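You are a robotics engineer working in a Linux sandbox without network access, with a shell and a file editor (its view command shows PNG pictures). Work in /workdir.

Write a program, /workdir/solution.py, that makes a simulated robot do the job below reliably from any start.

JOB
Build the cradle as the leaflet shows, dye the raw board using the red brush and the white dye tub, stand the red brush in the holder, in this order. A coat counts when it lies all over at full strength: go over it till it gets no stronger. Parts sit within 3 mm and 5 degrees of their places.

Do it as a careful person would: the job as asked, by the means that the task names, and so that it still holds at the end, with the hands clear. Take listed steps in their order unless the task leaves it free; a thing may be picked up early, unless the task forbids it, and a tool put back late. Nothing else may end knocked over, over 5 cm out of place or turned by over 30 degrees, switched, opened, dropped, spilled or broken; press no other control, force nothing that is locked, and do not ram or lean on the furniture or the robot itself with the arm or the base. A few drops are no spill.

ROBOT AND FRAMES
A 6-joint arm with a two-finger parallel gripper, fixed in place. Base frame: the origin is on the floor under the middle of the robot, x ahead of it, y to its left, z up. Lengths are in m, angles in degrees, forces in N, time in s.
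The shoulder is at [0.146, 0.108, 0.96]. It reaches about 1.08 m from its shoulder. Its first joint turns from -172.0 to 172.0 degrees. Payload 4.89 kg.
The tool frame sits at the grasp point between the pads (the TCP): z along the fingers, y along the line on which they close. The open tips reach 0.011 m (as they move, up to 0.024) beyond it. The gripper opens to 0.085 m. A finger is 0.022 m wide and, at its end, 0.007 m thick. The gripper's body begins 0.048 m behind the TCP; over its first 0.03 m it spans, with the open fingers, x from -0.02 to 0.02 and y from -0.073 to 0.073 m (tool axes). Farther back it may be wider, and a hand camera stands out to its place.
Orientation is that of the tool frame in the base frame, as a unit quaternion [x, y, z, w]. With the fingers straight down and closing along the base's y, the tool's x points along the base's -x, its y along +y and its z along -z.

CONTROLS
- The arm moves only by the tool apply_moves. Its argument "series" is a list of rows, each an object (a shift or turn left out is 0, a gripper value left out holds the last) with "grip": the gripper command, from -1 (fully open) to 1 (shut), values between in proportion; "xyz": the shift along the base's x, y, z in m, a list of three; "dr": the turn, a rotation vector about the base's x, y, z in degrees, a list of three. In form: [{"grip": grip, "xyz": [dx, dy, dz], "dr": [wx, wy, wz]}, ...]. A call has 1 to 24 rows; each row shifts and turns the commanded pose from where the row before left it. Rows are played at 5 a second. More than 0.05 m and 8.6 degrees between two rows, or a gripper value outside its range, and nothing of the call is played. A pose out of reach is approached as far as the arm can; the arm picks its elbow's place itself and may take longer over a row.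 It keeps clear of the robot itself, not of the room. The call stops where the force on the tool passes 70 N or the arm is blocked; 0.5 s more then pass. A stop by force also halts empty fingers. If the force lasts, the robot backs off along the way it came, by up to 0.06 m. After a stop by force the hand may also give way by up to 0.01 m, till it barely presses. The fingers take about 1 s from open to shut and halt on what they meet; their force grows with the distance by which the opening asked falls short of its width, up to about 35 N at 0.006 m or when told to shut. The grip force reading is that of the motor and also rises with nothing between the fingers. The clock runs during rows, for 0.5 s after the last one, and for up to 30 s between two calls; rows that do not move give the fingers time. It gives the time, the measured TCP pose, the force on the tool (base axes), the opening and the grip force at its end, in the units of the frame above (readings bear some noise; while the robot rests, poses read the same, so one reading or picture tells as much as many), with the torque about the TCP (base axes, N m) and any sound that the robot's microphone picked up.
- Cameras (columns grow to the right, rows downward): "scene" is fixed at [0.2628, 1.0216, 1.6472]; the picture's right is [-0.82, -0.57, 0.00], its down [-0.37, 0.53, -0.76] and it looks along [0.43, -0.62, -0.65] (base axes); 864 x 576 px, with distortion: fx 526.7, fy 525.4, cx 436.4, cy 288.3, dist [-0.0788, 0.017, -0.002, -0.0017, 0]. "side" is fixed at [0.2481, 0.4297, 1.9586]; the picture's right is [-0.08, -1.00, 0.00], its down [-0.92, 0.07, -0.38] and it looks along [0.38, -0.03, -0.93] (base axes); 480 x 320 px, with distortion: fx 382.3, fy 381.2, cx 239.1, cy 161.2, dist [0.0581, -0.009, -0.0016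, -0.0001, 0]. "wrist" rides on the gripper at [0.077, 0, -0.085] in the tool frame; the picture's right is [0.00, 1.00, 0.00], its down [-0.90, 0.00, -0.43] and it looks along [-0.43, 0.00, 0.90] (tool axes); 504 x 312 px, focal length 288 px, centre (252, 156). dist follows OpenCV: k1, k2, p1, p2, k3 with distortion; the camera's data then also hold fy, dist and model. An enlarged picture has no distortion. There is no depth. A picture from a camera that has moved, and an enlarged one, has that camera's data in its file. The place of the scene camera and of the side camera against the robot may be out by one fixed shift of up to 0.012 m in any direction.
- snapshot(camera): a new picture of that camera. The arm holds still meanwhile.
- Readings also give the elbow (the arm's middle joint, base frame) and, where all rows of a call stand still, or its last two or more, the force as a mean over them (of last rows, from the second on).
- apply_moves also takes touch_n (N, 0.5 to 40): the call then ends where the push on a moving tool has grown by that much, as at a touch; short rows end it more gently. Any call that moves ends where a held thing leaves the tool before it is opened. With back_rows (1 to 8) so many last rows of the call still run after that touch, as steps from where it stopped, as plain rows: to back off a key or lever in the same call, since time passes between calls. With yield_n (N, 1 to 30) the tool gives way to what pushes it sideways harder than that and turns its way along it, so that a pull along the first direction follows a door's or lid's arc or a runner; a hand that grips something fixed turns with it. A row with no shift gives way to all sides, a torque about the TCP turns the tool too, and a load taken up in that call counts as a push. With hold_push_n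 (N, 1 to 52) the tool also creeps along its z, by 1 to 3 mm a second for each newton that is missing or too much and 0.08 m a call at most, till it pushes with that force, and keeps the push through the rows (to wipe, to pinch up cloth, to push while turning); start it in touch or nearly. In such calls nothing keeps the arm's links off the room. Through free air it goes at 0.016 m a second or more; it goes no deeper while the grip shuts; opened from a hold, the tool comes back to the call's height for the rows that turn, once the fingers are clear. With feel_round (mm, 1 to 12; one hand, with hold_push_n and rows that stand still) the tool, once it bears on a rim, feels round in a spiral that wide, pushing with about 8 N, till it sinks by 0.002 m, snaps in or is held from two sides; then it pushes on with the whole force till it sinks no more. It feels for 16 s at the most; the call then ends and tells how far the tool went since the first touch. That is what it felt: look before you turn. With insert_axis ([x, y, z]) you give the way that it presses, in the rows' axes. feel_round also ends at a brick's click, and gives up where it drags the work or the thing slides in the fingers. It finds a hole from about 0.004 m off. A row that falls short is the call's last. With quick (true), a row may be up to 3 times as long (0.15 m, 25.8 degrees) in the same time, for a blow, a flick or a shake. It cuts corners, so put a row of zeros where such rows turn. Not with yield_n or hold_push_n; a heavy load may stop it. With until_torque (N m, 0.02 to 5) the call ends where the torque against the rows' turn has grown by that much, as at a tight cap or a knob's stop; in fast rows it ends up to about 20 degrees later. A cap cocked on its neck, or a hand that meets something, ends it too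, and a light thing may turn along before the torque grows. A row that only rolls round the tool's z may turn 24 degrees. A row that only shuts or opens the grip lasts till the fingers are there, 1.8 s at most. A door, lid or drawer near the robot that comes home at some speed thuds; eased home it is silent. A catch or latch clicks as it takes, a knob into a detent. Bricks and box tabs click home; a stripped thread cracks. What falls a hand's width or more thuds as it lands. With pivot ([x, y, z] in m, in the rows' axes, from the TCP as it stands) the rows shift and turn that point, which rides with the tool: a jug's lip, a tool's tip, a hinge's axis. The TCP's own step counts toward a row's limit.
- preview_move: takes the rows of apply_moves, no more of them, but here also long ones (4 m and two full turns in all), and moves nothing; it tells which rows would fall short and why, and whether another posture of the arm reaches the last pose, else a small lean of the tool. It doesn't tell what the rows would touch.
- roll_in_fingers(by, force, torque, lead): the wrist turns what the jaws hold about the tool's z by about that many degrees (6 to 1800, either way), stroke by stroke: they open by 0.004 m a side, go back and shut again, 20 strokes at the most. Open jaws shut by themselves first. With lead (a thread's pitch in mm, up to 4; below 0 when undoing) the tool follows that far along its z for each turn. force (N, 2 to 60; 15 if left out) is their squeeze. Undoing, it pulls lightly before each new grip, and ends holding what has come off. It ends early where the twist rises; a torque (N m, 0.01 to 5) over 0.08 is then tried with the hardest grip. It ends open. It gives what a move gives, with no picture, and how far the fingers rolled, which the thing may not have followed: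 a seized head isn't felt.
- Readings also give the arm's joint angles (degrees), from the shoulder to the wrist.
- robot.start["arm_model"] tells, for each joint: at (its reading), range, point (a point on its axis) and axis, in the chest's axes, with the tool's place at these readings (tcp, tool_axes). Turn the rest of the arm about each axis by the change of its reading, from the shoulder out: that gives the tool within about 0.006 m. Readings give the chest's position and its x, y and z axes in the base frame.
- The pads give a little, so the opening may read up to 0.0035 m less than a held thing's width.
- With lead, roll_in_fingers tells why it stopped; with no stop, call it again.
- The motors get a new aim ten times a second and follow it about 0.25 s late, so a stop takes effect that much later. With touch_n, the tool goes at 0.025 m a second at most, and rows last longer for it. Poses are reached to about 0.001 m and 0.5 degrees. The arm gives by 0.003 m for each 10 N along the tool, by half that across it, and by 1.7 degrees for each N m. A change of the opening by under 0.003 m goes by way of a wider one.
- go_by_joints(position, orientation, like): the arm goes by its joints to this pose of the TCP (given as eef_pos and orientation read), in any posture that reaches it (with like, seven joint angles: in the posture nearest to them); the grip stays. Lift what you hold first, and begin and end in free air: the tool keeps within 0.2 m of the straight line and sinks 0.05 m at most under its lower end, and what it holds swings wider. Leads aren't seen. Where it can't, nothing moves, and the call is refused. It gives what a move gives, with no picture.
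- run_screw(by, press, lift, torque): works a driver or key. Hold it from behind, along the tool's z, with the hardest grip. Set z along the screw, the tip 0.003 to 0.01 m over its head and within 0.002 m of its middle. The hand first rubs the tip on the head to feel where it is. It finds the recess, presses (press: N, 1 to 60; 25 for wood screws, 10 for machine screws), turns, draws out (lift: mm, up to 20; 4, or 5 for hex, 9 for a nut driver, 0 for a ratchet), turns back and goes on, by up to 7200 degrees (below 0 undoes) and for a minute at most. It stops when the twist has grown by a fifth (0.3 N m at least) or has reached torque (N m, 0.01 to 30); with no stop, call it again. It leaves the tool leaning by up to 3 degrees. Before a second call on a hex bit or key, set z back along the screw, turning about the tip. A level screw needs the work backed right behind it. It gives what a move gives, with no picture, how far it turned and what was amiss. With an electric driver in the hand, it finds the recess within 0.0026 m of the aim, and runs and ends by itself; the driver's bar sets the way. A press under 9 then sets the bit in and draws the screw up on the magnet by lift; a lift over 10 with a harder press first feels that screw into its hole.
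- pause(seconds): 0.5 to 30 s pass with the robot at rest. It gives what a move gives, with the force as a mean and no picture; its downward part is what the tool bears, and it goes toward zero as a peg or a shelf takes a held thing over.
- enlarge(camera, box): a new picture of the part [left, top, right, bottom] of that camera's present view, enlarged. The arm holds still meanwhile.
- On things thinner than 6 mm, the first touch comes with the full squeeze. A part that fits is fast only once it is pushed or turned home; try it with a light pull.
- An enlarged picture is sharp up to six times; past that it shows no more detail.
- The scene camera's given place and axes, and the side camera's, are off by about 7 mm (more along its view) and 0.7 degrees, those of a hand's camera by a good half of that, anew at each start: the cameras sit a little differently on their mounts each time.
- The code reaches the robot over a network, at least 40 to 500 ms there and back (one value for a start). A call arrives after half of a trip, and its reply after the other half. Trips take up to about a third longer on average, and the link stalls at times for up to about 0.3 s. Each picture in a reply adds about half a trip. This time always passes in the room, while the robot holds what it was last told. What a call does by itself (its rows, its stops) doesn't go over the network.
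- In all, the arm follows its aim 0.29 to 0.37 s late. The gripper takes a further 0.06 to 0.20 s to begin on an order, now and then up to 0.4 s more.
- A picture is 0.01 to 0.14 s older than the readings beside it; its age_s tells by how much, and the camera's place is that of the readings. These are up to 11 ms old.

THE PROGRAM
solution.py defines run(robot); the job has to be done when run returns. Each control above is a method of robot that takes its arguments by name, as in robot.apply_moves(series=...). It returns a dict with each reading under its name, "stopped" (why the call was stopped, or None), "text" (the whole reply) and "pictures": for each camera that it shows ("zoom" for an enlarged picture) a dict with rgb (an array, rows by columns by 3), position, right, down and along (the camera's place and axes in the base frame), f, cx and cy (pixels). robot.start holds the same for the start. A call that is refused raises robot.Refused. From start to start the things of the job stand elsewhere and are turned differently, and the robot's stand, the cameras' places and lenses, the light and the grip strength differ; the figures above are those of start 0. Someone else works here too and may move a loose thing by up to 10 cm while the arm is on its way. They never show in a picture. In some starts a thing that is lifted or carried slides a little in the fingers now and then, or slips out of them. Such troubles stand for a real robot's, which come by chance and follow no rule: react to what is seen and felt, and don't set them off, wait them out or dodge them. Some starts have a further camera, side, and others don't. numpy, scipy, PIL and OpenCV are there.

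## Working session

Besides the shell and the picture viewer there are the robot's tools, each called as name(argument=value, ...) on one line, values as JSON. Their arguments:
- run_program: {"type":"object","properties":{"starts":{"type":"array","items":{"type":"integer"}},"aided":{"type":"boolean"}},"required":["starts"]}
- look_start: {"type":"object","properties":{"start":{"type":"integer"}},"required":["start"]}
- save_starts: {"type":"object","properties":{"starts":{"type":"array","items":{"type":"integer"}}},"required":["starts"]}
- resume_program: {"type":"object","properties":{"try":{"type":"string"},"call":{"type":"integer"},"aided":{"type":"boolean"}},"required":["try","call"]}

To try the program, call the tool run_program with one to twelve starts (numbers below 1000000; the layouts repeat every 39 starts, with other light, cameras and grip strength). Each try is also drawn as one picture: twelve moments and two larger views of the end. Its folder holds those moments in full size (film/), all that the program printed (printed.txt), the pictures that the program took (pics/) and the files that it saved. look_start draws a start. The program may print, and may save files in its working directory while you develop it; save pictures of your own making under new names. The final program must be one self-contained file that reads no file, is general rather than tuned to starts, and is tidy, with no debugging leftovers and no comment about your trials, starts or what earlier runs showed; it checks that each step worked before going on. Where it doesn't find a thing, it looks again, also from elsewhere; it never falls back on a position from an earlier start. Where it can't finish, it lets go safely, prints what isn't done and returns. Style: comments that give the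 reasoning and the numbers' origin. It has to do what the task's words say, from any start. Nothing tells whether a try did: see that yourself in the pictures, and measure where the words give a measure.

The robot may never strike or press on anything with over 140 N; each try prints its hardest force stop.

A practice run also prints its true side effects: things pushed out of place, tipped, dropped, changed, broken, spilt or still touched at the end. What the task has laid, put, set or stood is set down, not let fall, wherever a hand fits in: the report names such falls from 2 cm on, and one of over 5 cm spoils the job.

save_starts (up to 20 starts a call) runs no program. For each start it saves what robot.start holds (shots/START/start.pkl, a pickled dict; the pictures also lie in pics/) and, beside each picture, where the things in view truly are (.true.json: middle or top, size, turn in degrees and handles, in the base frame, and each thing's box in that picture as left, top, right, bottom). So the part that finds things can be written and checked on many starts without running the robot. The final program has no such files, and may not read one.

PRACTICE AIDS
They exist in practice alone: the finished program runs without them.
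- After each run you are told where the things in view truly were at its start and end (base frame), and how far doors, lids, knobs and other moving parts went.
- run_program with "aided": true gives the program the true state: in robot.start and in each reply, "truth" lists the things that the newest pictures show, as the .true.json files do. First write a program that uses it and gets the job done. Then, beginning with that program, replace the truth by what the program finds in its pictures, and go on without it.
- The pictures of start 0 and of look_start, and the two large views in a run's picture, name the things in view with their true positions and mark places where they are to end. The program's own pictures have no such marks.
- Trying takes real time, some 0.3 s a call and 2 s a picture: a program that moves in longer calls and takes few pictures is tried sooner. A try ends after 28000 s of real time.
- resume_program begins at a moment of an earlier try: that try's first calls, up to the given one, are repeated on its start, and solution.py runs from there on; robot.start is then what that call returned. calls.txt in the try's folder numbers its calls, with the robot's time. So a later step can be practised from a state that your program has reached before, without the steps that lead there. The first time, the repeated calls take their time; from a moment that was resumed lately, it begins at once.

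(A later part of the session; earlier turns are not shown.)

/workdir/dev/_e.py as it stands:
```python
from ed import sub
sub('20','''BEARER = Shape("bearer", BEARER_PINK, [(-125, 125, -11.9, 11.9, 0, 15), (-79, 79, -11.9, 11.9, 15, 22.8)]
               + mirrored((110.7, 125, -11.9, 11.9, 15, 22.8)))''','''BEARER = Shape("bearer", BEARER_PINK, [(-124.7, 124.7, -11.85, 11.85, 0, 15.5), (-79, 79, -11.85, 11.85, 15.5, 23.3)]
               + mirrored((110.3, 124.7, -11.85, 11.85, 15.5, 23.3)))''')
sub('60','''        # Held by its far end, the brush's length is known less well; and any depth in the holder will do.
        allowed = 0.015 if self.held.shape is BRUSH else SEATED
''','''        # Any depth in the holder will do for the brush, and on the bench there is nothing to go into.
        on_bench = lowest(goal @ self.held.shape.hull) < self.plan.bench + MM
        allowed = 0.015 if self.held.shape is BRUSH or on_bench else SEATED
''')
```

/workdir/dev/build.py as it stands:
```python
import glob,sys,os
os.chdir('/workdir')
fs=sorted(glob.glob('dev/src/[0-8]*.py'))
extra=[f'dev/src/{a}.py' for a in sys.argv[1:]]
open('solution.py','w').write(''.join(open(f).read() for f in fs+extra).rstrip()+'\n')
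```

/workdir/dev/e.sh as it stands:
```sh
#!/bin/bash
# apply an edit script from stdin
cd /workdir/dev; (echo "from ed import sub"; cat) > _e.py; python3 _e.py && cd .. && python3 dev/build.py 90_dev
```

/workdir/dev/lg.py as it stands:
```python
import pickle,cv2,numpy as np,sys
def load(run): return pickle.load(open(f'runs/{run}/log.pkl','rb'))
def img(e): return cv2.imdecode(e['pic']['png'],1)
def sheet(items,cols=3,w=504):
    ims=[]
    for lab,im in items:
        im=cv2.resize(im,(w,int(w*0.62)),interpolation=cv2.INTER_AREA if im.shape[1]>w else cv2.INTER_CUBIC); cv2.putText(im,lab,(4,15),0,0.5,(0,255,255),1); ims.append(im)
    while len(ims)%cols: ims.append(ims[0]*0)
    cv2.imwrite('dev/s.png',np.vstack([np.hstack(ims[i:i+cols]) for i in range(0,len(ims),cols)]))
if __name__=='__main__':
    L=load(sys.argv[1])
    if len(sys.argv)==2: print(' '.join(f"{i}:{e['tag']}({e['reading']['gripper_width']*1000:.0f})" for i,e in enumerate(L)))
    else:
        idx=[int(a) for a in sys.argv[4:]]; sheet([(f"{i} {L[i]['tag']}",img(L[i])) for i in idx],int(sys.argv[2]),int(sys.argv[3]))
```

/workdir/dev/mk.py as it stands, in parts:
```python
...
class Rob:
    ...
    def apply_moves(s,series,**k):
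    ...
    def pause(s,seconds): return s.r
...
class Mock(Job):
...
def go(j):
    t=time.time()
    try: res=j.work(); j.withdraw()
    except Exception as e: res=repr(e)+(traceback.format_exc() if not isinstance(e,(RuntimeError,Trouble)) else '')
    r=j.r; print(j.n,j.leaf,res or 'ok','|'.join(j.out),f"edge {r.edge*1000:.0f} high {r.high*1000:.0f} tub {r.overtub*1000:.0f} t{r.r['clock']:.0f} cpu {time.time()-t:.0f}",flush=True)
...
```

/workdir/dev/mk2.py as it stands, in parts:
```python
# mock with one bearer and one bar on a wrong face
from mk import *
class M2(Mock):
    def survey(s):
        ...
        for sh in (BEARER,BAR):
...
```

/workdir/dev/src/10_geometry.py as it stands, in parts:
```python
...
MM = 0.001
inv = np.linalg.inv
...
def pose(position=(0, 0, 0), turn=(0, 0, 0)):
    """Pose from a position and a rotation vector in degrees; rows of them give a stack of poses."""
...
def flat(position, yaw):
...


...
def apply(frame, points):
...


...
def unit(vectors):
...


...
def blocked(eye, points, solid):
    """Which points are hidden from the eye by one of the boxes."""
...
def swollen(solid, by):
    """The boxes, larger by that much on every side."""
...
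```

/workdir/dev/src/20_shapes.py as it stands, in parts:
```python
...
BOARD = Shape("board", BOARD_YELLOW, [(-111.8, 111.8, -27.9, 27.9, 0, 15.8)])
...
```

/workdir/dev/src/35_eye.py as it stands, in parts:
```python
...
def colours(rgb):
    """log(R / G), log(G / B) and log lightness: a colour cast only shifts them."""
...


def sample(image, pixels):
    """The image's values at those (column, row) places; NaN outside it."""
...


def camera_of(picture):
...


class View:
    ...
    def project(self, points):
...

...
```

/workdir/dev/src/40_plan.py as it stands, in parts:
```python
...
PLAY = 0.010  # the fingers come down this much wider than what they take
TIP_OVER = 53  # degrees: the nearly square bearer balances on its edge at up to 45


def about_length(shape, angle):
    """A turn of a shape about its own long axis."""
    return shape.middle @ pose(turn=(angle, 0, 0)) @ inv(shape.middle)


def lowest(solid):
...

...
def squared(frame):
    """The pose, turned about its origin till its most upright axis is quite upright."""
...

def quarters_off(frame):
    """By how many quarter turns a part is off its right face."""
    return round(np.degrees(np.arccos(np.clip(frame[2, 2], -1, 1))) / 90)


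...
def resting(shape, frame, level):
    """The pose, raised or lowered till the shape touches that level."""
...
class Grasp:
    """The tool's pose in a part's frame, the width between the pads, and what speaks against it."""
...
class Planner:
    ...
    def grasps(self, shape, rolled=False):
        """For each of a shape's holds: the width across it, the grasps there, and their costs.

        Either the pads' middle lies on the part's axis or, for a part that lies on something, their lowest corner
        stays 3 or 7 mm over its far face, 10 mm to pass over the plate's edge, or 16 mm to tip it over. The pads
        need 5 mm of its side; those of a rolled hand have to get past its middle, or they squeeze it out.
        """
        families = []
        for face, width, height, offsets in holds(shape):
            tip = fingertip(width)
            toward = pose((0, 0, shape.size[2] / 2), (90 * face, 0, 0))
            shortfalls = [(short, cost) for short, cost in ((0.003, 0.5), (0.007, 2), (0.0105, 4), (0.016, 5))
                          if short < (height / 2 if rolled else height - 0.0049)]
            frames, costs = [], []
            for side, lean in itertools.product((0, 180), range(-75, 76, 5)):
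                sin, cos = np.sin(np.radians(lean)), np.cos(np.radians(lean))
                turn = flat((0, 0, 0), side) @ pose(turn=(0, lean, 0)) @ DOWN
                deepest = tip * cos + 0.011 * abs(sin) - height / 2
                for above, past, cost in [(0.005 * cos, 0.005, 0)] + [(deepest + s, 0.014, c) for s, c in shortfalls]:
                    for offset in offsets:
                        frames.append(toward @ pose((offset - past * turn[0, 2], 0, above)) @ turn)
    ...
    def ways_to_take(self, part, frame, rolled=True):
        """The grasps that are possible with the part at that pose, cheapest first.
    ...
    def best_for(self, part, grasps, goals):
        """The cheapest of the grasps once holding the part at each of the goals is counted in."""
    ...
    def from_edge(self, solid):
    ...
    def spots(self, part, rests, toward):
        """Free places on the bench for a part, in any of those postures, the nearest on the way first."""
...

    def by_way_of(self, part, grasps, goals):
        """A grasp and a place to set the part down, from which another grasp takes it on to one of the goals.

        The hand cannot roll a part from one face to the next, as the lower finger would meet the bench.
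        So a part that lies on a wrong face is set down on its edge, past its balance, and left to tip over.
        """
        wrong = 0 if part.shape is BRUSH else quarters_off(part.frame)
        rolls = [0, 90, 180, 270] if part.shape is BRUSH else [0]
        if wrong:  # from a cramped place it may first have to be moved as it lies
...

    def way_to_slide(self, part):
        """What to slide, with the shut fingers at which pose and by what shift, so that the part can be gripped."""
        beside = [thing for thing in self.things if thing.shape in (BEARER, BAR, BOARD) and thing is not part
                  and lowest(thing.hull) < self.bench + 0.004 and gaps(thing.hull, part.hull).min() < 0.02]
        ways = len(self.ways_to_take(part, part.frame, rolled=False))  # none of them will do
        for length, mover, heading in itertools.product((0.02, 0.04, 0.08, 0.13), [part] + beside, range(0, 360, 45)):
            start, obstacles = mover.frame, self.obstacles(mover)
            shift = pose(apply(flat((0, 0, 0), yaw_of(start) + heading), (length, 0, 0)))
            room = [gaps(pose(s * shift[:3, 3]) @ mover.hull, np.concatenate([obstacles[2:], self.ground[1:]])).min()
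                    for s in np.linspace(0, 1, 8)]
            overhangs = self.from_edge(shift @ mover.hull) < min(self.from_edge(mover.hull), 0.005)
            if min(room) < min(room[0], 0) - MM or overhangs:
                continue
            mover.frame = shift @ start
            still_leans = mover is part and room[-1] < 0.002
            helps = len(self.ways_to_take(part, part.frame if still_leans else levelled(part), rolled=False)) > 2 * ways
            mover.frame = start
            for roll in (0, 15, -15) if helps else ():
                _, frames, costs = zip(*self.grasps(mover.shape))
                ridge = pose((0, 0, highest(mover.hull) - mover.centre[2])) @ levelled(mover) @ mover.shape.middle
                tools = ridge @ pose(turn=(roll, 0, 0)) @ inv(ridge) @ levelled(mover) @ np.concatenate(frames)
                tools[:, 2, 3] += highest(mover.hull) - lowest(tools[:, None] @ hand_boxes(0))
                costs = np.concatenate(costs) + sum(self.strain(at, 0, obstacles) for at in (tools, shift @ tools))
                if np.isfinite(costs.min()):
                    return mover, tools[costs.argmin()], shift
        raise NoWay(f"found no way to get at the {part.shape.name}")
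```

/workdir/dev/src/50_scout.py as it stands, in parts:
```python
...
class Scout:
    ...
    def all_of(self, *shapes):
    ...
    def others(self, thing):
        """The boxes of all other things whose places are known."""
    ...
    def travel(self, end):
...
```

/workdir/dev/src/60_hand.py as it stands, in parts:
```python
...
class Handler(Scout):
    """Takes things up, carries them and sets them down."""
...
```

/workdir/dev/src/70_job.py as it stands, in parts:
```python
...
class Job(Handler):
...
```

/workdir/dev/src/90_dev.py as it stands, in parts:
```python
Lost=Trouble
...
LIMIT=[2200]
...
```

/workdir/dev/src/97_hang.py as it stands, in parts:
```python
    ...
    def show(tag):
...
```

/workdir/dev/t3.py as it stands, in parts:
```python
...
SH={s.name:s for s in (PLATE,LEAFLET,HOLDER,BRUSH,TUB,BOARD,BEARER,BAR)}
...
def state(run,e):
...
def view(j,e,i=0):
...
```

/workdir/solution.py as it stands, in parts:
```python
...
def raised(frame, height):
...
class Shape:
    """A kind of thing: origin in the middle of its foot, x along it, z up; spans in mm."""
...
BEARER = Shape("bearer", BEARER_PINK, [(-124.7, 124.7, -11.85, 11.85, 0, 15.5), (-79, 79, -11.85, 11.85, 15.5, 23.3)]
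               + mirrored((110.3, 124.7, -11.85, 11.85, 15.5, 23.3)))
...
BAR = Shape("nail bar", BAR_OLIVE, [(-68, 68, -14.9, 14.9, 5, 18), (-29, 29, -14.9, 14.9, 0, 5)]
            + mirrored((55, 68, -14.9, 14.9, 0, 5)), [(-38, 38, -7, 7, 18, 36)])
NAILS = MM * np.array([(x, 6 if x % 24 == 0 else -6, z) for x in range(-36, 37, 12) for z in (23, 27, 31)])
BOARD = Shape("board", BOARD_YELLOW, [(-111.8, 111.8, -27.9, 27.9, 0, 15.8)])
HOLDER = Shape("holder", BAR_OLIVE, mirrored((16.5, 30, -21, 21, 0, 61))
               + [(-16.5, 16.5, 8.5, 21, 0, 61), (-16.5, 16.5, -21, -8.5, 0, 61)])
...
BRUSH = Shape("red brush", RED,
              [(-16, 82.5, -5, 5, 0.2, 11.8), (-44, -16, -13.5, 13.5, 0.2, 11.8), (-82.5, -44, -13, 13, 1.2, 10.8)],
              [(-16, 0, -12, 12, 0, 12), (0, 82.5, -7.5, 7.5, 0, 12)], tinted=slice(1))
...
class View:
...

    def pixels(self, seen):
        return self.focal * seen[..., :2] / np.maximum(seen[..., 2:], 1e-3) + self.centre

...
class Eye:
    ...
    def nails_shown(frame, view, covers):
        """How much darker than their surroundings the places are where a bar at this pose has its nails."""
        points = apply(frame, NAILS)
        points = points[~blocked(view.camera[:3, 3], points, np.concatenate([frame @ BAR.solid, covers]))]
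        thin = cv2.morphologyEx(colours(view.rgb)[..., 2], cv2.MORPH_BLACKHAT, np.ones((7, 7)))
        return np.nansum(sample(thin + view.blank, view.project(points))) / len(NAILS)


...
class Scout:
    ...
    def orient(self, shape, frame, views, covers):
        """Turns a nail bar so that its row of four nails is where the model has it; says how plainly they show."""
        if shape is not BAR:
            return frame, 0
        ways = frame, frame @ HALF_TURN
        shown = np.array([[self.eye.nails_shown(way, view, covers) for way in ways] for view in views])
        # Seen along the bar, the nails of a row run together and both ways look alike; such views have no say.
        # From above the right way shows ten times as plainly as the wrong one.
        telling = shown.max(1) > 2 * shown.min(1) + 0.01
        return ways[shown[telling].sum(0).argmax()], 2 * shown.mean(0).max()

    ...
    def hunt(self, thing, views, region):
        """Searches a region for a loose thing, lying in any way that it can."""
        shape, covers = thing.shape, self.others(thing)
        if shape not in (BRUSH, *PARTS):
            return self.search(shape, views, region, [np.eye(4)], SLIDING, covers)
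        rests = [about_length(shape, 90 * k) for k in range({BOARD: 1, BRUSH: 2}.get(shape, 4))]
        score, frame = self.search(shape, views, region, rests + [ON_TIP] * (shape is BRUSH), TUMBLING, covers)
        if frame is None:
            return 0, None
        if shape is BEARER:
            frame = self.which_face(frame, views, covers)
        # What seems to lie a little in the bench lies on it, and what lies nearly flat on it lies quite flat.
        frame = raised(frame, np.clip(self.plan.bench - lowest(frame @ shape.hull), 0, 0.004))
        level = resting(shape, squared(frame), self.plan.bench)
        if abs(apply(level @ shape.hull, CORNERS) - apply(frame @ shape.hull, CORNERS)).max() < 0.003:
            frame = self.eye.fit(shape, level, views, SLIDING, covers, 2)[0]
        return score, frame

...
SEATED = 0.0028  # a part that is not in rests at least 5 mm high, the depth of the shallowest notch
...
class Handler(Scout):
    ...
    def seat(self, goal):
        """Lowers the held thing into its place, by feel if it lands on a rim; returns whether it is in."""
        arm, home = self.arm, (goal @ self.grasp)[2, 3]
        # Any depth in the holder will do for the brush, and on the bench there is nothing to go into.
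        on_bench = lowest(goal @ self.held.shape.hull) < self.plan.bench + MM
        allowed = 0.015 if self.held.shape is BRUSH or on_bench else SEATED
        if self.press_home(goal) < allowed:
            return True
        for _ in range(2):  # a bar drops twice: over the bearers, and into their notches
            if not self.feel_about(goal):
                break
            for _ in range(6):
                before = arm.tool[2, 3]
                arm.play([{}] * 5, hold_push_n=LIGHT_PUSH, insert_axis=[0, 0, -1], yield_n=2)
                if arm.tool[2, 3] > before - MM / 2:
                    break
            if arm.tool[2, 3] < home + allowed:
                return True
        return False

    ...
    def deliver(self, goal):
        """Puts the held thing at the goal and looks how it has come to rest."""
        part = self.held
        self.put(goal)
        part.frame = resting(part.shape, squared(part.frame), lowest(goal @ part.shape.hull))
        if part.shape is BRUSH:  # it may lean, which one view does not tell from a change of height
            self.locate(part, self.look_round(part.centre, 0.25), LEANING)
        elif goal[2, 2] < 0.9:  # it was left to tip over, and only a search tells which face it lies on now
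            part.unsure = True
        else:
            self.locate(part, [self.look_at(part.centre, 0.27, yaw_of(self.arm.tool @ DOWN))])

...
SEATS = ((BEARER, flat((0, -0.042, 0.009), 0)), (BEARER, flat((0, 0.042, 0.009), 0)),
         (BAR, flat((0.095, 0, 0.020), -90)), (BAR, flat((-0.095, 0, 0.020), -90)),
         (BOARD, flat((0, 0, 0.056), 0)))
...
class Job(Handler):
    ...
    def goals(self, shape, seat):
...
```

```bash
cd /workdir && grep -l "board.*tilt [0-9]*/1[78]" runs/*/log.txt; for r in $(grep -l "board.*tilt [0-9]*/1[78]" runs/*/log.txt); do grep -c "  coat" $r; done; python3 dev/build.py 90_dev; python3 - <<'EOF'
import sys; sys.path[:0]=['.','dev']
import lg
items=[]
for run in('063_start35','063_start16'):
    L=lg.load(run)
    idx=[i for i,e in enumerate(L) if e['held'] and e['held'][0]=='board']
    for i in (idx[0]-1,idx[-2]-1,len(L)-2):
        print(run,i,[{k:x[k] for k in x if k!='box'} for x in L[i]['truth'] if x['name']=='raw board'])
        items.append((f'{run} {i}',lg.img(L[i])))
lg.sheet(items,3,504)
EOF
tail -3 runs/063_start35/calls.txt | cut -c1-100
```

```text
runs/047_start469/log.txt
runs/063_start1/log.txt
runs/063_start16/log.txt
runs/063_start35/log.txt
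2
0
0
0
063_start35 29 [{'name': 'raw board', 'centre': [0.714, 0.291, 0.808], 'size': [0.224, 0.056, 0.017], 'yaw': -92.0, 'tilt': 0, 'foot_top_z': [0.8, 0.817]}]
063_start35 35 [{'name': 'raw board', 'centre': [0.724, 0.291, 0.808], 'size': [0.224, 0.056, 0.017], 'yaw': -92.0, 'tilt': 180, 'foot_top_z': [0.8, 0.817]}]
063_start35 39 [{'name': 'raw board', 'centre': [0.855, 0.29, 0.864], 'size': [0.224, 0.056, 0.017], 'yaw': -90.0, 'tilt': 180, 'foot_top_z': [0.856, 0.873]}]
063_start16 55 [{'name': 'raw board', 'centre': [0.763, 0.123, 0.808], 'size': [0.224, 0.056, 0.017], 'yaw': -109.0, 'tilt': 0, 'foot_top_z': [0.8, 0.817]}]
063_start16 61 [{'name': 'raw board', 'centre': [0.771, 0.091, 0.808], 'size': [0.224, 0.056, 0.017], 'yaw': -90.0, 'tilt': 180, 'foot_top_z': [0.8, 0.817]}]
063_start16 65 [{'name': 'raw board', 'centre': [0.905, 0.09, 0.864], 'size': [0.224, 0.056, 0.017], 'yaw': -90.0, 'tilt': 180, 'foot_top_z': [0.856, 0.873]}]
228 447.4 s apply_moves
229 447.6 s snapshot
230 452.0 s apply_moves
```

View /workdir/dev/s.png

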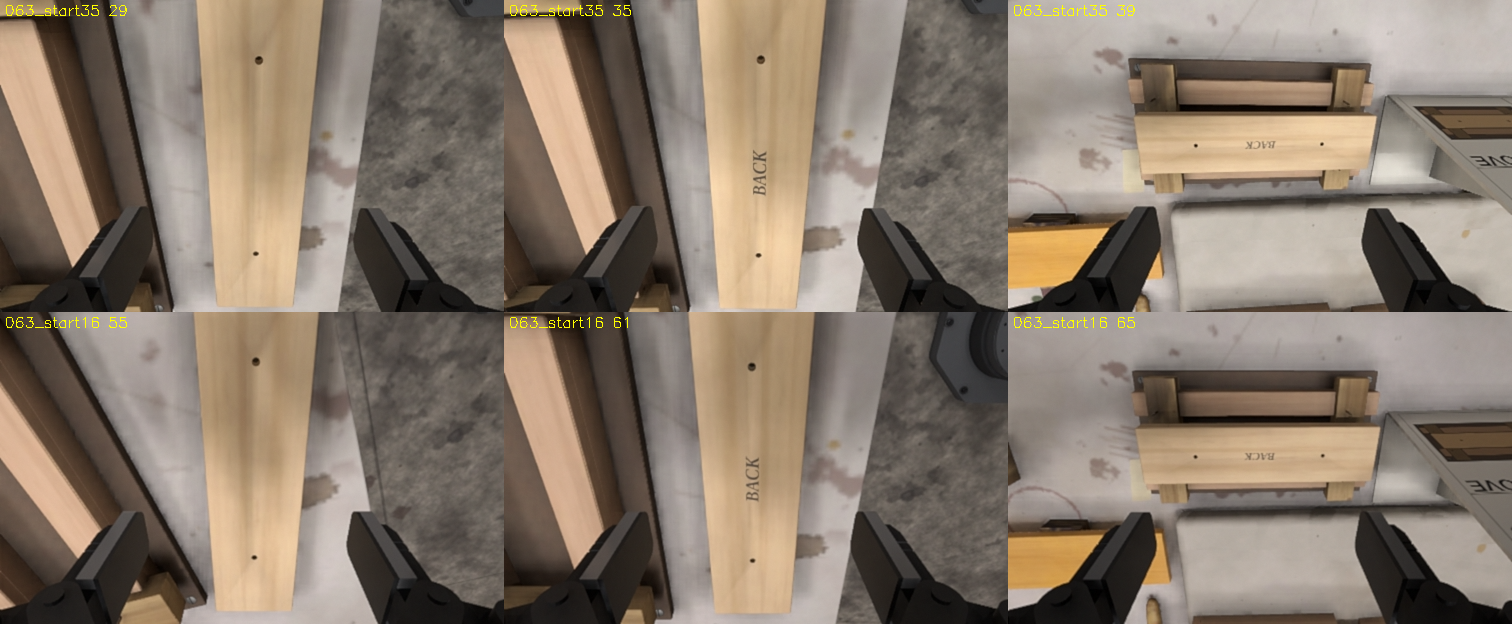

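```bash
cd /workdir && python3 - <<'EOF'
import json,glob,collections
c=collections.Counter()
for f in glob.glob('shots/*/pics/*.true.json'):
    for x in json.load(open(f))['things']:
        if 'tilt' in x and x['name'] in('raw board','notched bearer','short nail bar'): c[x['name'],x['tilt']]+=1
print(c, len(glob.glob('shots/*')))
EOF
grep -E "board|coat|Setback|Done|Not done" runs/047_start469/log.txt | cut -c1-130 | tail -22; python3 - <<'EOF'
import sys; sys.path[:0]=['.','dev']
from t3 import *
L=lg.load('047_start469'); a=lg.img(L[-2])
# best rectified view of the leaflet
best=None
import glob
for r in sorted(glob.glob('runs/06[023]_start*')):
    run=r[5:]
    for e in lg.load(run):
        F=[f for n,f,u in e['things'] if n=='leaflet']
        if not F: continue
        cam=camera_of(e['pic'])@e['correction']; P=apply(inv(cam)@F[0],[(-.2,0,0),(.2,0,0),(.2,.3,0),(-.2,.3,0)])
        if P[:,2].min()<0.05: continue
        px=288*P[:,:2]/P[:,2:]
        out=np.maximum(abs(px)-(252,156),0).sum(); s=cv2.contourArea(px.astype(np.float32))/(1+out/20)
        if best is None or s>best[0]: best=(s,lg.img(e))
print(best[0])
cv2.imwrite('dev/s.png',cv2.resize(np.hstack([a,best[1]]),None,fx=1.5,fy=1.5,interpolation=cv2.INTER_CUBIC))
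EOF
ls dev/*.png | head -30; ls runs/00[1-4]*/pics | grep -i zoom | head
```

```text
Counter({('notched bearer', 0): 1194, ('short nail bar', 0): 1194, ('raw board', 0): 597}) 199
   sight #35/1 q0.84 board err [ 0.5 -0.7  0.2] yaw -0.4
   hold #36 q0.99 moved [-0.  -0.6 -0.9] [-0.  0. -0.] board err [ 1.2 -0.3 -1.6] yaw -0.4
   hold #37 q0.88 moved [-0.1  0.1 -3.7] [ 0.   0.1 -0. ] board err [ 0.2 -0.8 -0.7] yaw 0.1
   sight #38/1 q0.94 board err [ 0.3 -0.5  0.2] yaw 0.1
   sight #46/1 q0.85 board err [ 0.3 -0.9  0.2] yaw 0.1
   coat #46 [18, 18, 19, 19, 18, 18, 17, 18, 19, 19, 18, 19, 19, 19, 19, 18]
   sight #51/1 q0.28 board NONE board err [  1.3 -37.5  15.2] yaw 0.1 tilt 0/17
Setback: the board is not where it was
find_again board [0.755 0.19  0.856] # 56
   sight #58/3 q0.37 board NONE board err [  1.3 -37.5  15.2] yaw 0.1 tilt 0/17
   found q0.28 [0.755 0.23  0.841] board err [ 0.6  0.1 -0.1] yaw -0.2 tilt 17/17
take board t=625.7 cost 0.5 roll 0 w 0.056 at [-0.  0. 22.] z [ 0.01  0.29 -0.96]
   sight #59/1 q0.94 board err [ 0.7 -0.2 -0.1] yaw -0.1 tilt 17/17
   sight #60/1 q0.96 board err [ 0.8  2.1 -0.1] yaw -0.1 tilt 17/17
   hold #61 q0.80 moved [ 0.   0.5 -0.3] [0.  0.1 0. ] board err [ 0.7 -0.9 -0.5] yaw -0.1 tilt 17/17
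   hold #62 q0.81 moved [ 0.1  0.2 -0.7] [ 0.  -0.2  0. ] board err [ 0.6 -1.1 -0.9] yaw 0.2
   sight #63/1 q0.92 board err [0.4 0.3 0.2] yaw 0.1
Setback: it slipped out of the fingers
   sight #92/1 q0.87 board err [ 0.5 -0.5  0.2] yaw 0.1
   coat #92 [0, 1, 0, 0, 1, 1, 1, 1, -1, -1, -1, -1, 0, 0, -1, 0]
   sight #98/2 q0.93 board err [0.5 0.2 0.2] yaw 0.1
Done: cradle built, board dyed, brush in its holder.
41012.67592193017
dev/m0.png
dev/m12.png
dev/m18.png
dev/m6.png
dev/s.png
dev/s1.png
dev/s2.png
dev/s23.png
001_zoom.png
003_zoom.png
007_zoom.png
008_zoom.png
```

View /workdir/dev/s.png

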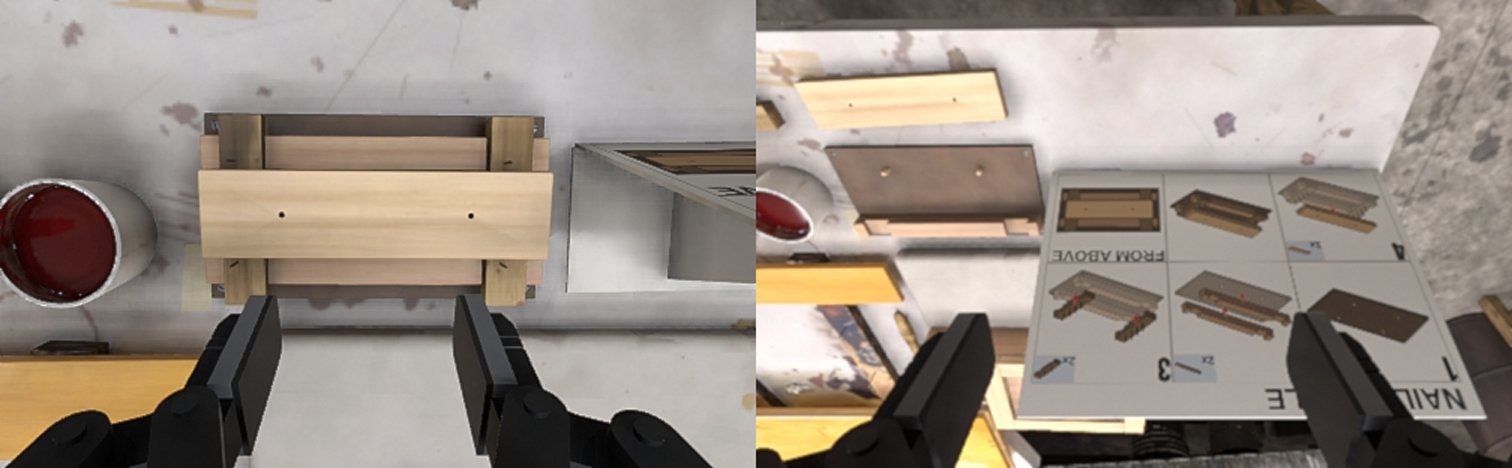

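```bash
cd /workdir && cat > dev/t54.py <<'EOF'
import sys,glob; sys.path[:0]=['.','dev']
from t3 import *
G=MM*np.array([[(x+dx,y,16) for dx in np.linspace(-10,10,11) for y in(-3,-1.5,0,1.5,3)] for x in(-28,0,28)])
R=[];ims=[]
for r in sorted(glob.glob('runs/06[023]_start*')+glob.glob('runs/05[49]_start*')):
    run=r[5:]; L=lg.load(run)
    for i,e in enumerate(L):
        X=[x for x in e['truth'] or [] if x['name']=='raw board']
        if i<8 or not X or X[0]['tilt'] not in(0,180): continue
        x=X[0]; f=flat(np.add(x['centre'],(0,0,-.008)),x['yaw']); cam=camera_of(e['pic'])
        d=np.linalg.norm(cam[:3,3]-f[:3,3])
        if d>0.45: continue
        j=state(run,e); v=view(j,e); P=apply(f,G.reshape(-1,3)); b=j.all_of(BOARD)
        if not b: continue
        if e['held']:
            T=pose(e['reading']['eef_pos'],Rotation.from_quat(e['reading']['orientation']).as_rotvec(degrees=True)); cov=np.concatenate([j.others(b[0])]+([T@inv(e['held'][1])@SH[e['held'][0]].hull] if e['held'][0]!='board' else []))
        else: cov=j.others(b[0])
        l=sample(v.colour,v.project(P))[:,2].reshape(3,-1)
        if not np.isfinite(l).all() or blocked(cam[:3,3],P,swollen(cov,0.005)).any(): continue
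        thin=cv2.morphologyEx(colours(v.rgb)[...,2],cv2.MORPH_BLACKHAT,np.ones((7,7))); t=sample(thin,v.project(P)).reshape(3,-1).mean(1)
        m=l.mean(1); R.append((x['tilt'],d,unit(cam[:3,3]-f[:3,3])[2],min(m[0],m[2])-m[1],t[1]-t[::2].mean(),run,i))
for t in(0,180):
    a=[r for r in R if r[0]==t]; A=np.array([r[1:5] for r in a]); print(t,len(a),'dark',np.percentile(A[:,2],(0,1,50,99,100)).round(3),'hat',np.percentile(A[:,3],(0,1,50,99,100)).round(3))
    for r in sorted(a,key=lambda r:r[3]*(1 if t else -1))[:4]: print('   ',np.round(r[1:5],3),r[5:])
EOF
python3 -W ignore dev/t54.py
```

```text
0 780 dark [-1.068 -0.13  -0.015  0.269  0.752] hat [-0.178 -0.007 -0.     0.008  0.048]
    [0.445 0.69  0.752 0.048] ('054_start1026', 90)
    [0.445 0.689 0.744 0.031] ('054_start1026', 117)
    [0.444 0.692 0.738 0.042] ('054_start1026', 147)
    [0.447 0.687 0.663 0.013] ('054_start1026', 60)
180 36 dark [0.068 0.07  0.131 0.497 0.518] hat [0.063 0.068 0.133 0.252 0.263]
    [0.344 0.897 0.068 0.089] ('063_start16', 59)
    [0.332 0.929 0.075 0.063] ('063_start35', 33)
    [0.347 0.906 0.078 0.142] ('063_start1', 40)
    [0.339 0.995 0.082 0.085] ('063_start16', 58)
```

```bash
cd /workdir && sed -i 's/if d>0.45: continue/if d>0.4: continue/; s/^        thin=cv2.*/        c=colours(v.rgb)[...,2]; H=[(lambda t:t[1]-t[::2].max())(sample(cv2.morphologyEx(cv2.GaussianBlur(c,(0,0),s) if s else c,cv2.MORPH_BLACKHAT,np.ones((k,k))),v.project(P)).reshape(3,-1).mean(1)) for k in(7,13) for s in (0,1.3)]/; s/min(m\[0\],m\[2\])-m\[1\],t\[1\]-t\[::2\].mean(),run,i/*H,run,i/' dev/t54.py && python3 - <<'EOF'
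s=open('dev/t54.py').read(); s=s[:s.index('for t in(0,180)')]+'''
for t in(0,180):
    a=[r for r in R if r[0]==t]; A=np.array([r[3:7] for r in a]); print(t,len(a)); print(np.percentile(A,(0,1,50,99,100),axis=0).T.round(3))
    for r in sorted(a,key=lambda r:r[5]*(1 if t else -1))[:4]: print('   ',np.round(r[1:7],3),r[7:])
'''
open('dev/t54.py','w').write(s)
EOF
python3 -W ignore dev/t54.py
```

```text
0 746
[[-0.358 -0.012 -0.001  0.006  0.01 ]
 [-0.276 -0.012 -0.     0.005  0.008]
 [-0.414 -0.05  -0.004  0.011  0.017]
 [-0.375 -0.043 -0.003  0.01   0.015]]
    [0.13  0.813 0.01  0.008 0.017 0.015] ('063_start1', 31)
    [0.13  0.819 0.005 0.005 0.016 0.014] ('063_start31', 36)
    [0.131 0.813 0.009 0.007 0.015 0.014] ('063_start33', 65)
    [0.129 0.812 0.006 0.005 0.014 0.013] ('060_start1042', 36)
180 36
[[0.058 0.063 0.131 0.251 0.262]
 [0.038 0.038 0.067 0.131 0.134]
 [0.076 0.077 0.132 0.261 0.27 ]
 [0.051 0.051 0.09  0.178 0.181]]
    [0.339 0.91  0.082 0.05  0.076 0.052] ('063_start16', 57)
    [0.351 0.892 0.082 0.044 0.08  0.056] ('063_start35', 31)
    [0.341 0.995 0.074 0.042 0.081 0.051] ('063_start35', 32)
    [0.332 0.929 0.058 0.038 0.084 0.075] ('063_start35', 33)
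```

```bash
cd /workdir && python3 - <<'EOF'
p='dev/src/40_plan.py'; s=open(p).read()
a=s.index('    def by_way_of('); b=s.index('    def way_to_slide(')
s=s[:a]+'''    def stages(self, part, grasps, toward):
        """Poses at which a part can be let go on its way, each with the pose in which it then comes to rest.

        The hand cannot roll a part from one face to the next, as the lower finger would meet the bench. So a part
        that lies on a wrong face is set down on its edge, past its balance, and left to tip over. The board is
        too flat for that: it is first leant against the nails, where it can be taken by its upper edge.
        """
        wrong = quarters_off(part.shape, part.frame)
        rolls = {0, 90 * wrong, -90 * wrong % 360}  # out of a cramped place it may first have to go as it lies
        if part.shape is BRUSH:
            rolls |= {90, 180, 270}
        elif part.shape is BOARD and wrong == 2:
            yield from ((spot, spot) for spot in self.origin @ AGAINST_NAILS)
        elif wrong:
            rolls |= {90 * wrong - TIP_OVER, TIP_OVER - 90 * wrong}
        rests = [pose(turn=(roll, 0, 0)) for roll in sorted(rolls)]
        rests = [rest for rest in rests if any((rest @ grasp.frame)[2, 2] < -0.45 for grasp in grasps)]
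        for spot in itertools.islice(self.spots(part, rests, toward), 400):
            yield spot, resting(part.shape, squared(spot), self.bench)

    def by_way_of(self, part, grasps, goals):
        """A grasp and a place to set the part down, from which another grasp takes it on to one of the goals."""
        shape, wrong = part.shape, quarters_off(part.shape, part.frame)
        best, best_spot, tried = Grasp(), None, 0
        for spot, at_rest in self.stages(part, grasps, goals[0][:3, 3]):
            first = self.best_for(part, grasps, [raised(spot, 0.0025)])  # an opening finger may graze the bench
            if wrong:  # it should gain a face, not be swung end for end, and have 7 cm of bench to tumble on
                first.cost += 10 * (quarters_off(shape, at_rest) == wrong) + 2 * (spot[:3, 0] @ part.frame[:3, 0] < 0)
                first.cost += max(0.07 - self.from_edge(spot @ shape.hull), 0) / 0.015
            if first.cost + 1 < best.cost:
                onward = self.ways_to_take(part, at_rest, rolled=False)
                costs = [self.best_for(part, onward, [goal]).cost for goal in goals]
                if wrong and onward:  # it may take yet another stage
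                    costs.append(onward[0].cost + (0 if quarters_off(shape, at_rest) else 5))
                first.cost += min(costs)
                tried += 1
                if first.cost < best.cost:
                    best, best_spot = first, spot
            if best.cost < grasps[0].cost + (7 if wrong else 3) + tried / 4:  # the longer the search, the less choosy
                break
        return best, best_spot

'''+s[b:]
open(p,'w').write(s)
EOF
dev/e.sh <<'EOF'
sub('40','''def quarters_off(frame):
    """By how many quarter turns a part is off its right face."""
    return round(np.degrees(np.arccos(np.clip(frame[2, 2], -1, 1))) / 90)
''','''def quarters_off(shape, frame):
    """By how many quarter turns a part is off its right face. The brush has no wrong one."""
    return 0 if shape is BRUSH else round(np.degrees(np.arccos(np.clip(frame[2, 2], -1, 1))) / 90)
''')
sub('40','''        stays 3 or 7 mm over its far face, 10 mm to pass over the plate's edge, or 16 mm to tip it over. The pads
        need 5 mm of its side; those of a rolled hand have to get past its middle, or they squeeze it out.
''','''        stays short of its far face. The pads need 5 mm of its side; those of a rolled hand have to get past
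        its middle, or they squeeze it out.
''')
sub('40','''            shortfalls = [(short, cost) for short, cost in ((0.003, 0.5), (0.007, 2), (0.0105, 4), (0.016, 5))
''','''            shortfalls = [(short, cost) for short, cost in SHORTFALLS
''')
sub('40','''TIP_OVER = 53  # degrees: the nearly square bearer balances on its edge at up to 45
''','''TIP_OVER = 53  # degrees: the nearly square bearer balances on its edge at up to 45
# How far the pads may stay short of a part's far face, and what speaks against that: as a rule 3 or 7 mm;
# 10 mm to pass over the plate's edge, 16 mm to tip the part over, 40 mm to take the board by its edge.
SHORTFALLS = (0.003, 0.5), (0.007, 2), (0.0105, 4), (0.016, 5), (0.04, 0)
''')
sub('20','''HOLDER = Shape(''','''# The middle of the board's underside is stamped "BACK". Points there on a face, and on the wood to either side:
STAMP = MM * np.array([(x + dx, y, 16) for x in (-28, 0, 28) for dx in range(-10, 11, 2) for y in range(-3, 4)])
# The board, back up, standing across the bearers at 60 degrees against either bar's nails (plate's frame).
AGAINST_NAILS = np.array([flat((0, 0.017, 0), side) @ pose((0, -0.074, 0.0325), (120, 0, 0))
                          @ flat((0, 0.0279, -0.0158), end) for side in (90, -90) for end in (0, 180)])
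HOLDER = Shape(''')
sub('35','''    def pixels(self, seen):''','''    @functools.cached_property
    def lines(self):
        """For each pixel of a thin dark line, how much darker it is than its surroundings."""
        return cv2.morphologyEx(colours(self.rgb)[..., 2], cv2.MORPH_BLACKHAT, np.ones((7, 7))) + self.blank

    def pixels(self, seen):''')
sub('35','''        thin = cv2.morphologyEx(colours(view.rgb)[..., 2], cv2.MORPH_BLACKHAT, np.ones((7, 7)))
        return np.nansum(sample(thin + view.blank, view.project(points))) / len(NAILS)
''','''        return np.nansum(sample(view.lines, view.project(points))) / len(NAILS)

    @staticmethod
    def stamp_shown(frame, view, covers):
        """1 if what should be the front of a board at this pose is stamped, -1 if it is plain, 0 if not well seen."""
        points, camera = apply(frame, STAMP), view.camera[:3, 3]
        left, middle, right = sample(view.lines, view.project(points)).reshape(3, -1).mean(1)
        sight = apply(inv(frame), camera)
        if np.linalg.norm(sight) > 0.4 or unit(sight)[2] < 0.5 or blocked(camera, points, swollen(covers, 0.005)).any():
            return 0
        # The grain reads up to 0.01; the letters read 0.04 or more, even in a blurred picture.
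        return np.nan_to_num(np.sign(middle - np.maximum(left, right) - 0.022))
''')
sub('50','''        """Turns a nail bar so that its row of four nails is where the model has it; says how plainly they show."""
        if shape is not BAR:
''','''        """Turns a pose so that a board's stamp, or a bar's row of four nails, is where the model has it.

        Gives the pose, and how plainly any nails show.
        """
        if shape is BOARD:
            ways = frame, frame @ about_length(BOARD, 180)
            return min(ways, key=lambda way: sum(self.eye.stamp_shown(way, view, covers) for view in views)), 0
        if shape is not BAR:
''')
sub('50','''        rests = [about_length(shape, 90 * k) for k in range({BOARD: 1, BRUSH: 2}.get(shape, 4))]
''','''        rolls = {BOARD: (0, 60, -60), BRUSH: (0, 90)}.get(shape, (0, 90, 180, 270))
        rests = [about_length(shape, roll) for roll in rolls]
''')
sub('60','''        # Any depth in the holder will do for the brush, and on the bench there is nothing to go into.
        on_bench = lowest(goal @ self.held.shape.hull) < self.plan.bench + MM
        allowed = 0.015 if self.held.shape is BRUSH or on_bench else SEATED
''','''        # Only a seat in the cradle has to be found exactly; elsewhere it will do that the thing bears.
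        allowed = SEATED if goal[2, 2] > 0.99 and goal[2, 3] > self.plan.bench + MM else 0.015
''')
sub('60','''# it was left to tip over, and only a search tells which face it lies on now''','''# it was left to tip over or to lean, and only a search tells how it lies now''')
EOF
cat > dev/mk4.py <<'EOF'
# mock with the board back up
import sys; A=sys.argv[1:]; sys.argv[1:]=[]
from mk2 import *
class M4(M2):
    def survey(s):
        Mock.survey(s); rng=np.random.default_rng(s.n)
        for p,(sh,seat) in zip(s.all_of(BEARER)+s.all_of(BAR),SEATS): p.frame=s.plan.origin@seat
        b=s.all_of(BOARD)[0]
        if s.n%4==3: b.frame=s.plan.origin@SEATS[-1][1]; s.out.append('oncradle')
        b.frame=b.frame@about_length(BOARD,180)
    def deliver(s,goal):
        p=s.held; super().deliver(goal)
        if goal[2,2]<0: p.frame=goal; s.out[-1]+=f' x{apply(inv(s.plan.origin),goal[:3,3])[0]*1000:.0f}'
for n in map(int,A): go(M4(n))
EOF
python3 dev/build.py; awk 'length>120' solution.py; export OMP_NUM_THREADS=1; (timeout 570 python3 -W ignore dev/mk4.py 0 1 2 3 4 5 6 7 8 9 > dev/o1.txt 2>&1 & timeout 570 python3 -W ignore dev/mk4.py 10 11 12 13 14 15 16 17 18 19 > dev/o2.txt 2>&1; wait); cat dev/o1.txt dev/o2.txt | sed 's/board //g; s/ r0//g; s/(361, 37)//; s/edge.*cpu/cpu/' | cut -c1-220
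```

```text
0  ok c3.6 t5 >120 e76 h102 E65 x74|c4.4 t33 >37 e58 h80 E85|c0.5 t0 h78 E80 cpu 8
1  ok c5.6 t5 >120 e76 h87 E60 x74|c4.4 t33 >37 e58 h80 E85|c0.5 t0 h78 E80 cpu 8
2  ok c5.6 t5 >120 e76 h87 E58 x74|c4.4 t33 >37 e58 h80 E85|c0.5 t0 h78 E80 cpu 7
3  ok oncradle|c3.6 t5 >120 e76 h88 E166 x74|c4.4 t33 >37 e58 h80 E85|c0.5 t0 h78 E80 cpu 8
4  ok c5.7 t5 >120 e76 h67 E77 x74|c4.4 t33 >37 e58 h80 E85|c0.5 t0 h78 E80 cpu 6
5  ok c3.6 t5 >120 e76 h67 E73 x74|c4.4 t33 >37 e58 h80 E85|c0.5 tnan h78 E80 cpu 7
6  ok c5.7 t5 >120 e76 h102 E62 x74|c4.4 t33 >37 e58 h80 E85|c0.5 t0 h78 E80 cpu 9
7  ok oncradle|c3.6 t5 >120 e76 h78 E-34 x74|c4.4 t33 >37 e58 h80 E85|c0.5 t0 h78 E80 cpu 7
8  ok c3.6 t5 >120 e76 h102 E70 x74|c4.4 t33 >37 e58 h80 E85|c0.5 t0 h78 E80 cpu 9
9  ok c5.6 t5 >120 e76 h77 E46 x74|c4.4 t33 >37 e58 h80 E85|c0.5 t0 h78 E80 cpu 8
10  ok c3.6 t5 >120 e76 h67 E77 x74|c4.4 t33 >37 e58 h80 E85|c0.5 tnan h78 E80 cpu 7
11  ok oncradle|c3.6 t5 >120 e76 h78 E188 x74|c4.4 t33 >37 e58 h80 E85|c0.5 t0 h78 E80 cpu 7
12  ok c5.7 t5 >120 e76 h80 E77 x74|c4.4 t33 >37 e58 h103 E85|c0.6 t5 h78 E80 cpu 7
13  ok c5.7 t5 >120 e76 h87 E70 x74|c4.4 t33 >37 e58 h80 E85|c0.5 t0 h78 E80 cpu 7
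14  ok c5.6 t5 >120 e76 h67 E74 x74|c4.4 t33 >37 e58 h80 E85|c0.5 t0 h78 E80 cpu 7
15  ok oncradle|c3.6 t5 >120 e76 h88 E76 x74|c4.4 t33 >37 e58 h80 E85|c0.5 tnan h78 E80 cpu 7
16  ok c3.6 t5 >120 e76 h67 E63 x74|c4.4 t33 >37 e58 h80 E85|c0.5 t0 h78 E80 cpu 7
17  ok c3.6 t5 >120 e76 h67 E70 x74|c4.4 t33 >37 e58 h80 E85|c0.5 tnan h78 E80 cpu 8
18  ok c5.6 t5 >120 e76 h87 E76 x74|c4.4 t33 >37 e58 h80 E85|c0.5 t0 h78 E80 cpu 8
19  ok oncradle|c3.6 t5 >120 e76 h78 E-34 x74|c4.4 t33 >37 e58 h80 E85|c0.5 tnan h78 E80 cpu 7
```

```bash
cd /workdir && dev/e.sh <<'EOF'
sub('40','''                first.cost += 10 * (quarters_off(shape, at_rest) == wrong) + 2 * (spot[:3, 0] @ part.frame[:3, 0] < 0)
''','''                first.cost += 10 * (quarters_off(shape, at_rest) == wrong)
                first.cost += 2 * (spot[:3, 0] @ part.frame[:3, 0] < -0.5)
''')
EOF
cat > dev/src/96_board.py <<'EOF'
# test: the board is let go over the cradle's front, so that it flips
LIMIT[0]=1600
_put=Handler.put; _B=[0]
def _board_put(self,goal):
    if self.held.shape is BOARD and not _B[0]:
        _B[0]=1; arm=self.arm; y=np.random.default_rng(int(arm.robot.start['pictures']['wrist']['rgb'].sum())).uniform(0.045,0.06)
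        self.travel(pose((-y,0,0.022))@goal@self.grasp); arm.last=arm.tool
        arm.reading=arm.robot.apply_moves(series=[{'grip':-1.0}]); arm.reading=arm.robot.pause(seconds=1)
        arm.reading=arm.robot.apply_moves(series=[{'grip':1.0}]); arm.holding=0; print('DROP board',y); raise Lost('it slipped out of the fingers')
    return _put(self,goal)
Handler.put=_board_put
Job.dye=lambda s:setattr(s,'coated',True)
EOF
python3 dev/build.py 90_dev 96_board && python3 -c "import solution"
```

```text
(no output)
```

run_program(starts=[5,12,14,19,23,28], aided=true)

```text
start 5: the program ran to its end; ended at 510 s after 244 calls; force stops 0; side effects: none; picture: runs/064_start5/film.png
truly, at the start (base frame, m): notched bearer middle [0.699, 0.462, 0.812], turned -95.0 degrees; short nail bar middle [0.731, -0.079, 0.818], turned 178.0 degrees; notched bearer middle [0.759, 0.496, 0.812], turned 94.0 degrees; short nail bar middle [0.812, -0.266, 0.818], turned 70.0 degrees; raw board middle [0.723, 0.136, 0.808], turned -97.0 degrees; red brush middle [0.878, -0.165, 0.886], turned -90.0 degrees; white dye tub middle [0.866, -0.069, 0.828], turned 91.0 degrees; holder top [0.878, -0.165, 0.804], turned -90.0 degrees
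truly, at the end (base frame, m): notched bearer middle [0.897, 0.14, 0.821], turned -90.0 degrees; short nail bar middle [0.854, 0.234, 0.838], turned -90.0 degrees; notched bearer middle [0.813, 0.14, 0.821], turned 90.0 degrees; short nail bar middle [0.855, 0.045, 0.838], turned -90.0 degrees; raw board middle [0.856, 0.139, 0.864], turned -90.0 degrees; red brush middle [0.878, -0.165, 0.886], turned -90.0 degrees; white dye tub middle [0.866, -0.069, 0.828], turned 91.0 degrees; holder top [0.878, -0.165, 0.804], turned -90.0 degrees
Done: cradle built, board dyed, brush in its holder. | setbacks 1

start 12: the program ran to its end; ended at 1675 s after 756 calls; force stops 0; side effects: none; picture: runs/064_start12/film.png
truly, at the start (base frame, m): notched bearer middle [0.754, 0.478, 0.812], turned -97.0 degrees; short nail bar middle [0.747, -0.188, 0.818], turned 10.0 degrees; notched bearer middle [0.815, 0.481, 0.812], turned -87.0 degrees; short nail bar middle [0.846, -0.145, 0.818], turned -142.0 degrees; raw board middle [0.78, 0.075, 0.808], turned -69.0 degrees; red brush middle [0.928, -0.115, 0.886], turned -90.0 degrees; white dye tub middle [0.768, 0.265, 0.828], turned 169.0 degrees; holder top [0.928, -0.115, 0.804], turned -90.0 degrees
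truly, at the end (base frame, m): notched bearer middle [0.947, 0.189, 0.821], turned -90.0 degrees; short nail bar middle [0.904, 0.094, 0.838], turned -90.0 degrees; notched bearer middle [0.863, 0.189, 0.821], turned -90.0 degrees; short nail bar middle [0.906, 0.284, 0.838], turned -90.0 degrees; raw board middle [0.805, 0.196, 0.828], turned -95.0 degrees; red brush middle [0.928, -0.115, 0.886], turned -90.0 degrees; white dye tub middle [0.76, 0.266, 0.828], turned 167.0 degrees; nail cradle leaflet middle [0.931, 0.55, 0.947], turned -90.0 degrees
KeyboardInterrupt: dev time limit | setbacks 10

start 14: the program ran to its end; ended at 451 s after 249 calls; force stops 0; side effects: none; picture: runs/064_start14/film.png
truly, at the start (base frame, m): notched bearer middle [0.7, 0.588, 0.812], turned 85.0 degrees; short nail bar middle [0.767, -0.106, 0.818], turned -153.0 degrees; notched bearer middle [0.76, 0.592, 0.812], turned -92.0 degrees; short nail bar middle [0.731, 0.105, 0.818], turned 17.0 degrees; raw board middle [0.724, 0.311, 0.808], turned -85.0 degrees; red brush middle [0.878, -0.015, 0.886], turned -90.0 degrees; white dye tub middle [0.844, 0.099, 0.828], turned -178.0 degrees
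truly, at the end (base frame, m): notched bearer middle [0.897, 0.29, 0.821], turned 90.0 degrees; short nail bar middle [0.856, 0.386, 0.838], turned -90.0 degrees; notched bearer middle [0.813, 0.29, 0.821], turned -90.0 degrees; short nail bar middle [0.855, 0.195, 0.838], turned -90.0 degrees; raw board middle [0.856, 0.291, 0.864], turned -90.0 degrees; red brush middle [0.878, -0.015, 0.886], turned -90.0 degrees; white dye tub middle [0.844, 0.099, 0.828], turned -178.0 degrees; holder top [0.878, -0.015, 0.804], turned -90.0 degrees
Done: cradle built, board dyed, brush in its holder. | setbacks 2

start 19: the program ran to its end; ended at 438 s after 245 calls; force stops 0; side effects: none; picture: runs/064_start19/film.png
truly, at the start (base frame, m): notched bearer middle [0.749, 0.517, 0.812], turned -85.0 degrees; short nail bar middle [0.756, -0.009, 0.818], turned -31.0 degrees; notched bearer middle [0.813, 0.526, 0.812], turned -93.0 degrees; short nail bar middle [0.842, -0.016, 0.818], turned -3.0 degrees; raw board middle [0.764, 0.248, 0.808], turned -87.0 degrees; red brush middle [0.928, -0.065, 0.886], turned -90.0 degrees; white dye tub middle [0.942, 0.038, 0.828], turned -6.0 degrees; holder top [0.928, -0.065, 0.804], turned -90.0 degrees
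truly, at the end (base frame, m): notched bearer middle [0.947, 0.24, 0.821], turned -90.0 degrees; short nail bar middle [0.906, 0.335, 0.838], turned -90.0 degrees; notched bearer middle [0.863, 0.24, 0.821], turned -90.0 degrees; short nail bar middle [0.906, 0.145, 0.838], turned -90.0 degrees; raw board middle [0.905, 0.24, 0.864], turned -90.0 degrees; red brush middle [0.928, -0.065, 0.886], turned -90.0 degrees; white dye tub middle [0.942, 0.038, 0.828], turned -6.0 degrees; holder top [0.928, -0.065, 0.804], turned -90.0 degrees
Done: cradle built, board dyed, brush in its holder. | setbacks 1

start 23: the program ran to its end; ended at 474 s after 243 calls; force stops 0; side effects: none; picture: runs/064_start23/film.png
truly, at the start (base frame, m): notched bearer middle [0.759, 0.541, 0.812], turned -92.0 degrees; short nail bar middle [0.753, -0.007, 0.818], turned 20.0 degrees; notched bearer middle [0.821, 0.57, 0.812], turned 84.0 degrees; short nail bar middle [0.887, -0.121, 0.818], turned -88.0 degrees; raw board middle [0.759, 0.282, 0.808], turned -74.0 degrees; red brush middle [0.928, -0.015, 0.886], turned -90.0 degrees; white dye tub middle [0.871, 0.08, 0.828], turned -112.0 degrees; holder top [0.928, -0.015, 0.804], turned -90.0 degrees
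truly, at the end (base frame, m): notched bearer middle [0.947, 0.29, 0.821], turned -90.0 degrees; short nail bar middle [0.905, 0.195, 0.838], turned -90.0 degrees; notched bearer middle [0.863, 0.29, 0.821], turned 90.0 degrees; short nail bar middle [0.906, 0.384, 0.838], turned -90.0 degrees; raw board middle [0.906, 0.289, 0.864], turned -90.0 degrees; red brush middle [0.928, -0.015, 0.886], turned -90.0 degrees; white dye tub middle [0.871, 0.08, 0.828], turned -112.0 degrees; holder top [0.928, -0.015, 0.804], turned -90.0 degrees
Done: cradle built, board dyed, brush in its holder. | setbacks 1

start 28: the program ran to its end; ended at 616 s after 412 calls; force stops 0; side effects: none; picture: runs/064_start28/film.png
truly, at the start (base frame, m): notched bearer middle [0.653, 0.501, 0.812], turned -90.0 degrees; short nail bar middle [0.647, -0.068, 0.818], turned 4.0 degrees; notched bearer middle [0.713, 0.521, 0.812], turned -88.0 degrees; short nail bar middle [0.717, -0.074, 0.818], turned -4.0 degrees; raw board middle [0.68, 0.164, 0.808], turned -89.0 degrees; red brush middle [0.828, -0.115, 0.886], turned -90.0 degrees; white dye tub middle [0.839, -0.015, 0.828], turned -32.0 degrees; holder top [0.828, -0.115, 0.804], turned -90.0 degrees
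truly, at the end (base frame, m): notched bearer middle [0.847, 0.19, 0.821], turned -90.0 degrees; short nail bar middle [0.805, 0.095, 0.838], turned -90.0 degrees; notched bearer middle [0.763, 0.19, 0.821], turned -90.0 degrees; short nail bar middle [0.805, 0.285, 0.838], turned -90.0 degrees; raw board middle [0.804, 0.189, 0.864], turned -90.0 degrees; red brush middle [0.828, -0.115, 0.886], turned -90.0 degrees; white dye tub middle [0.839, -0.015, 0.828], turned -32.0 degrees; holder top [0.828, -0.115, 0.804], turned -90.0 degrees
Done: cradle built, board dyed, brush in its holder. | setbacks 2
```

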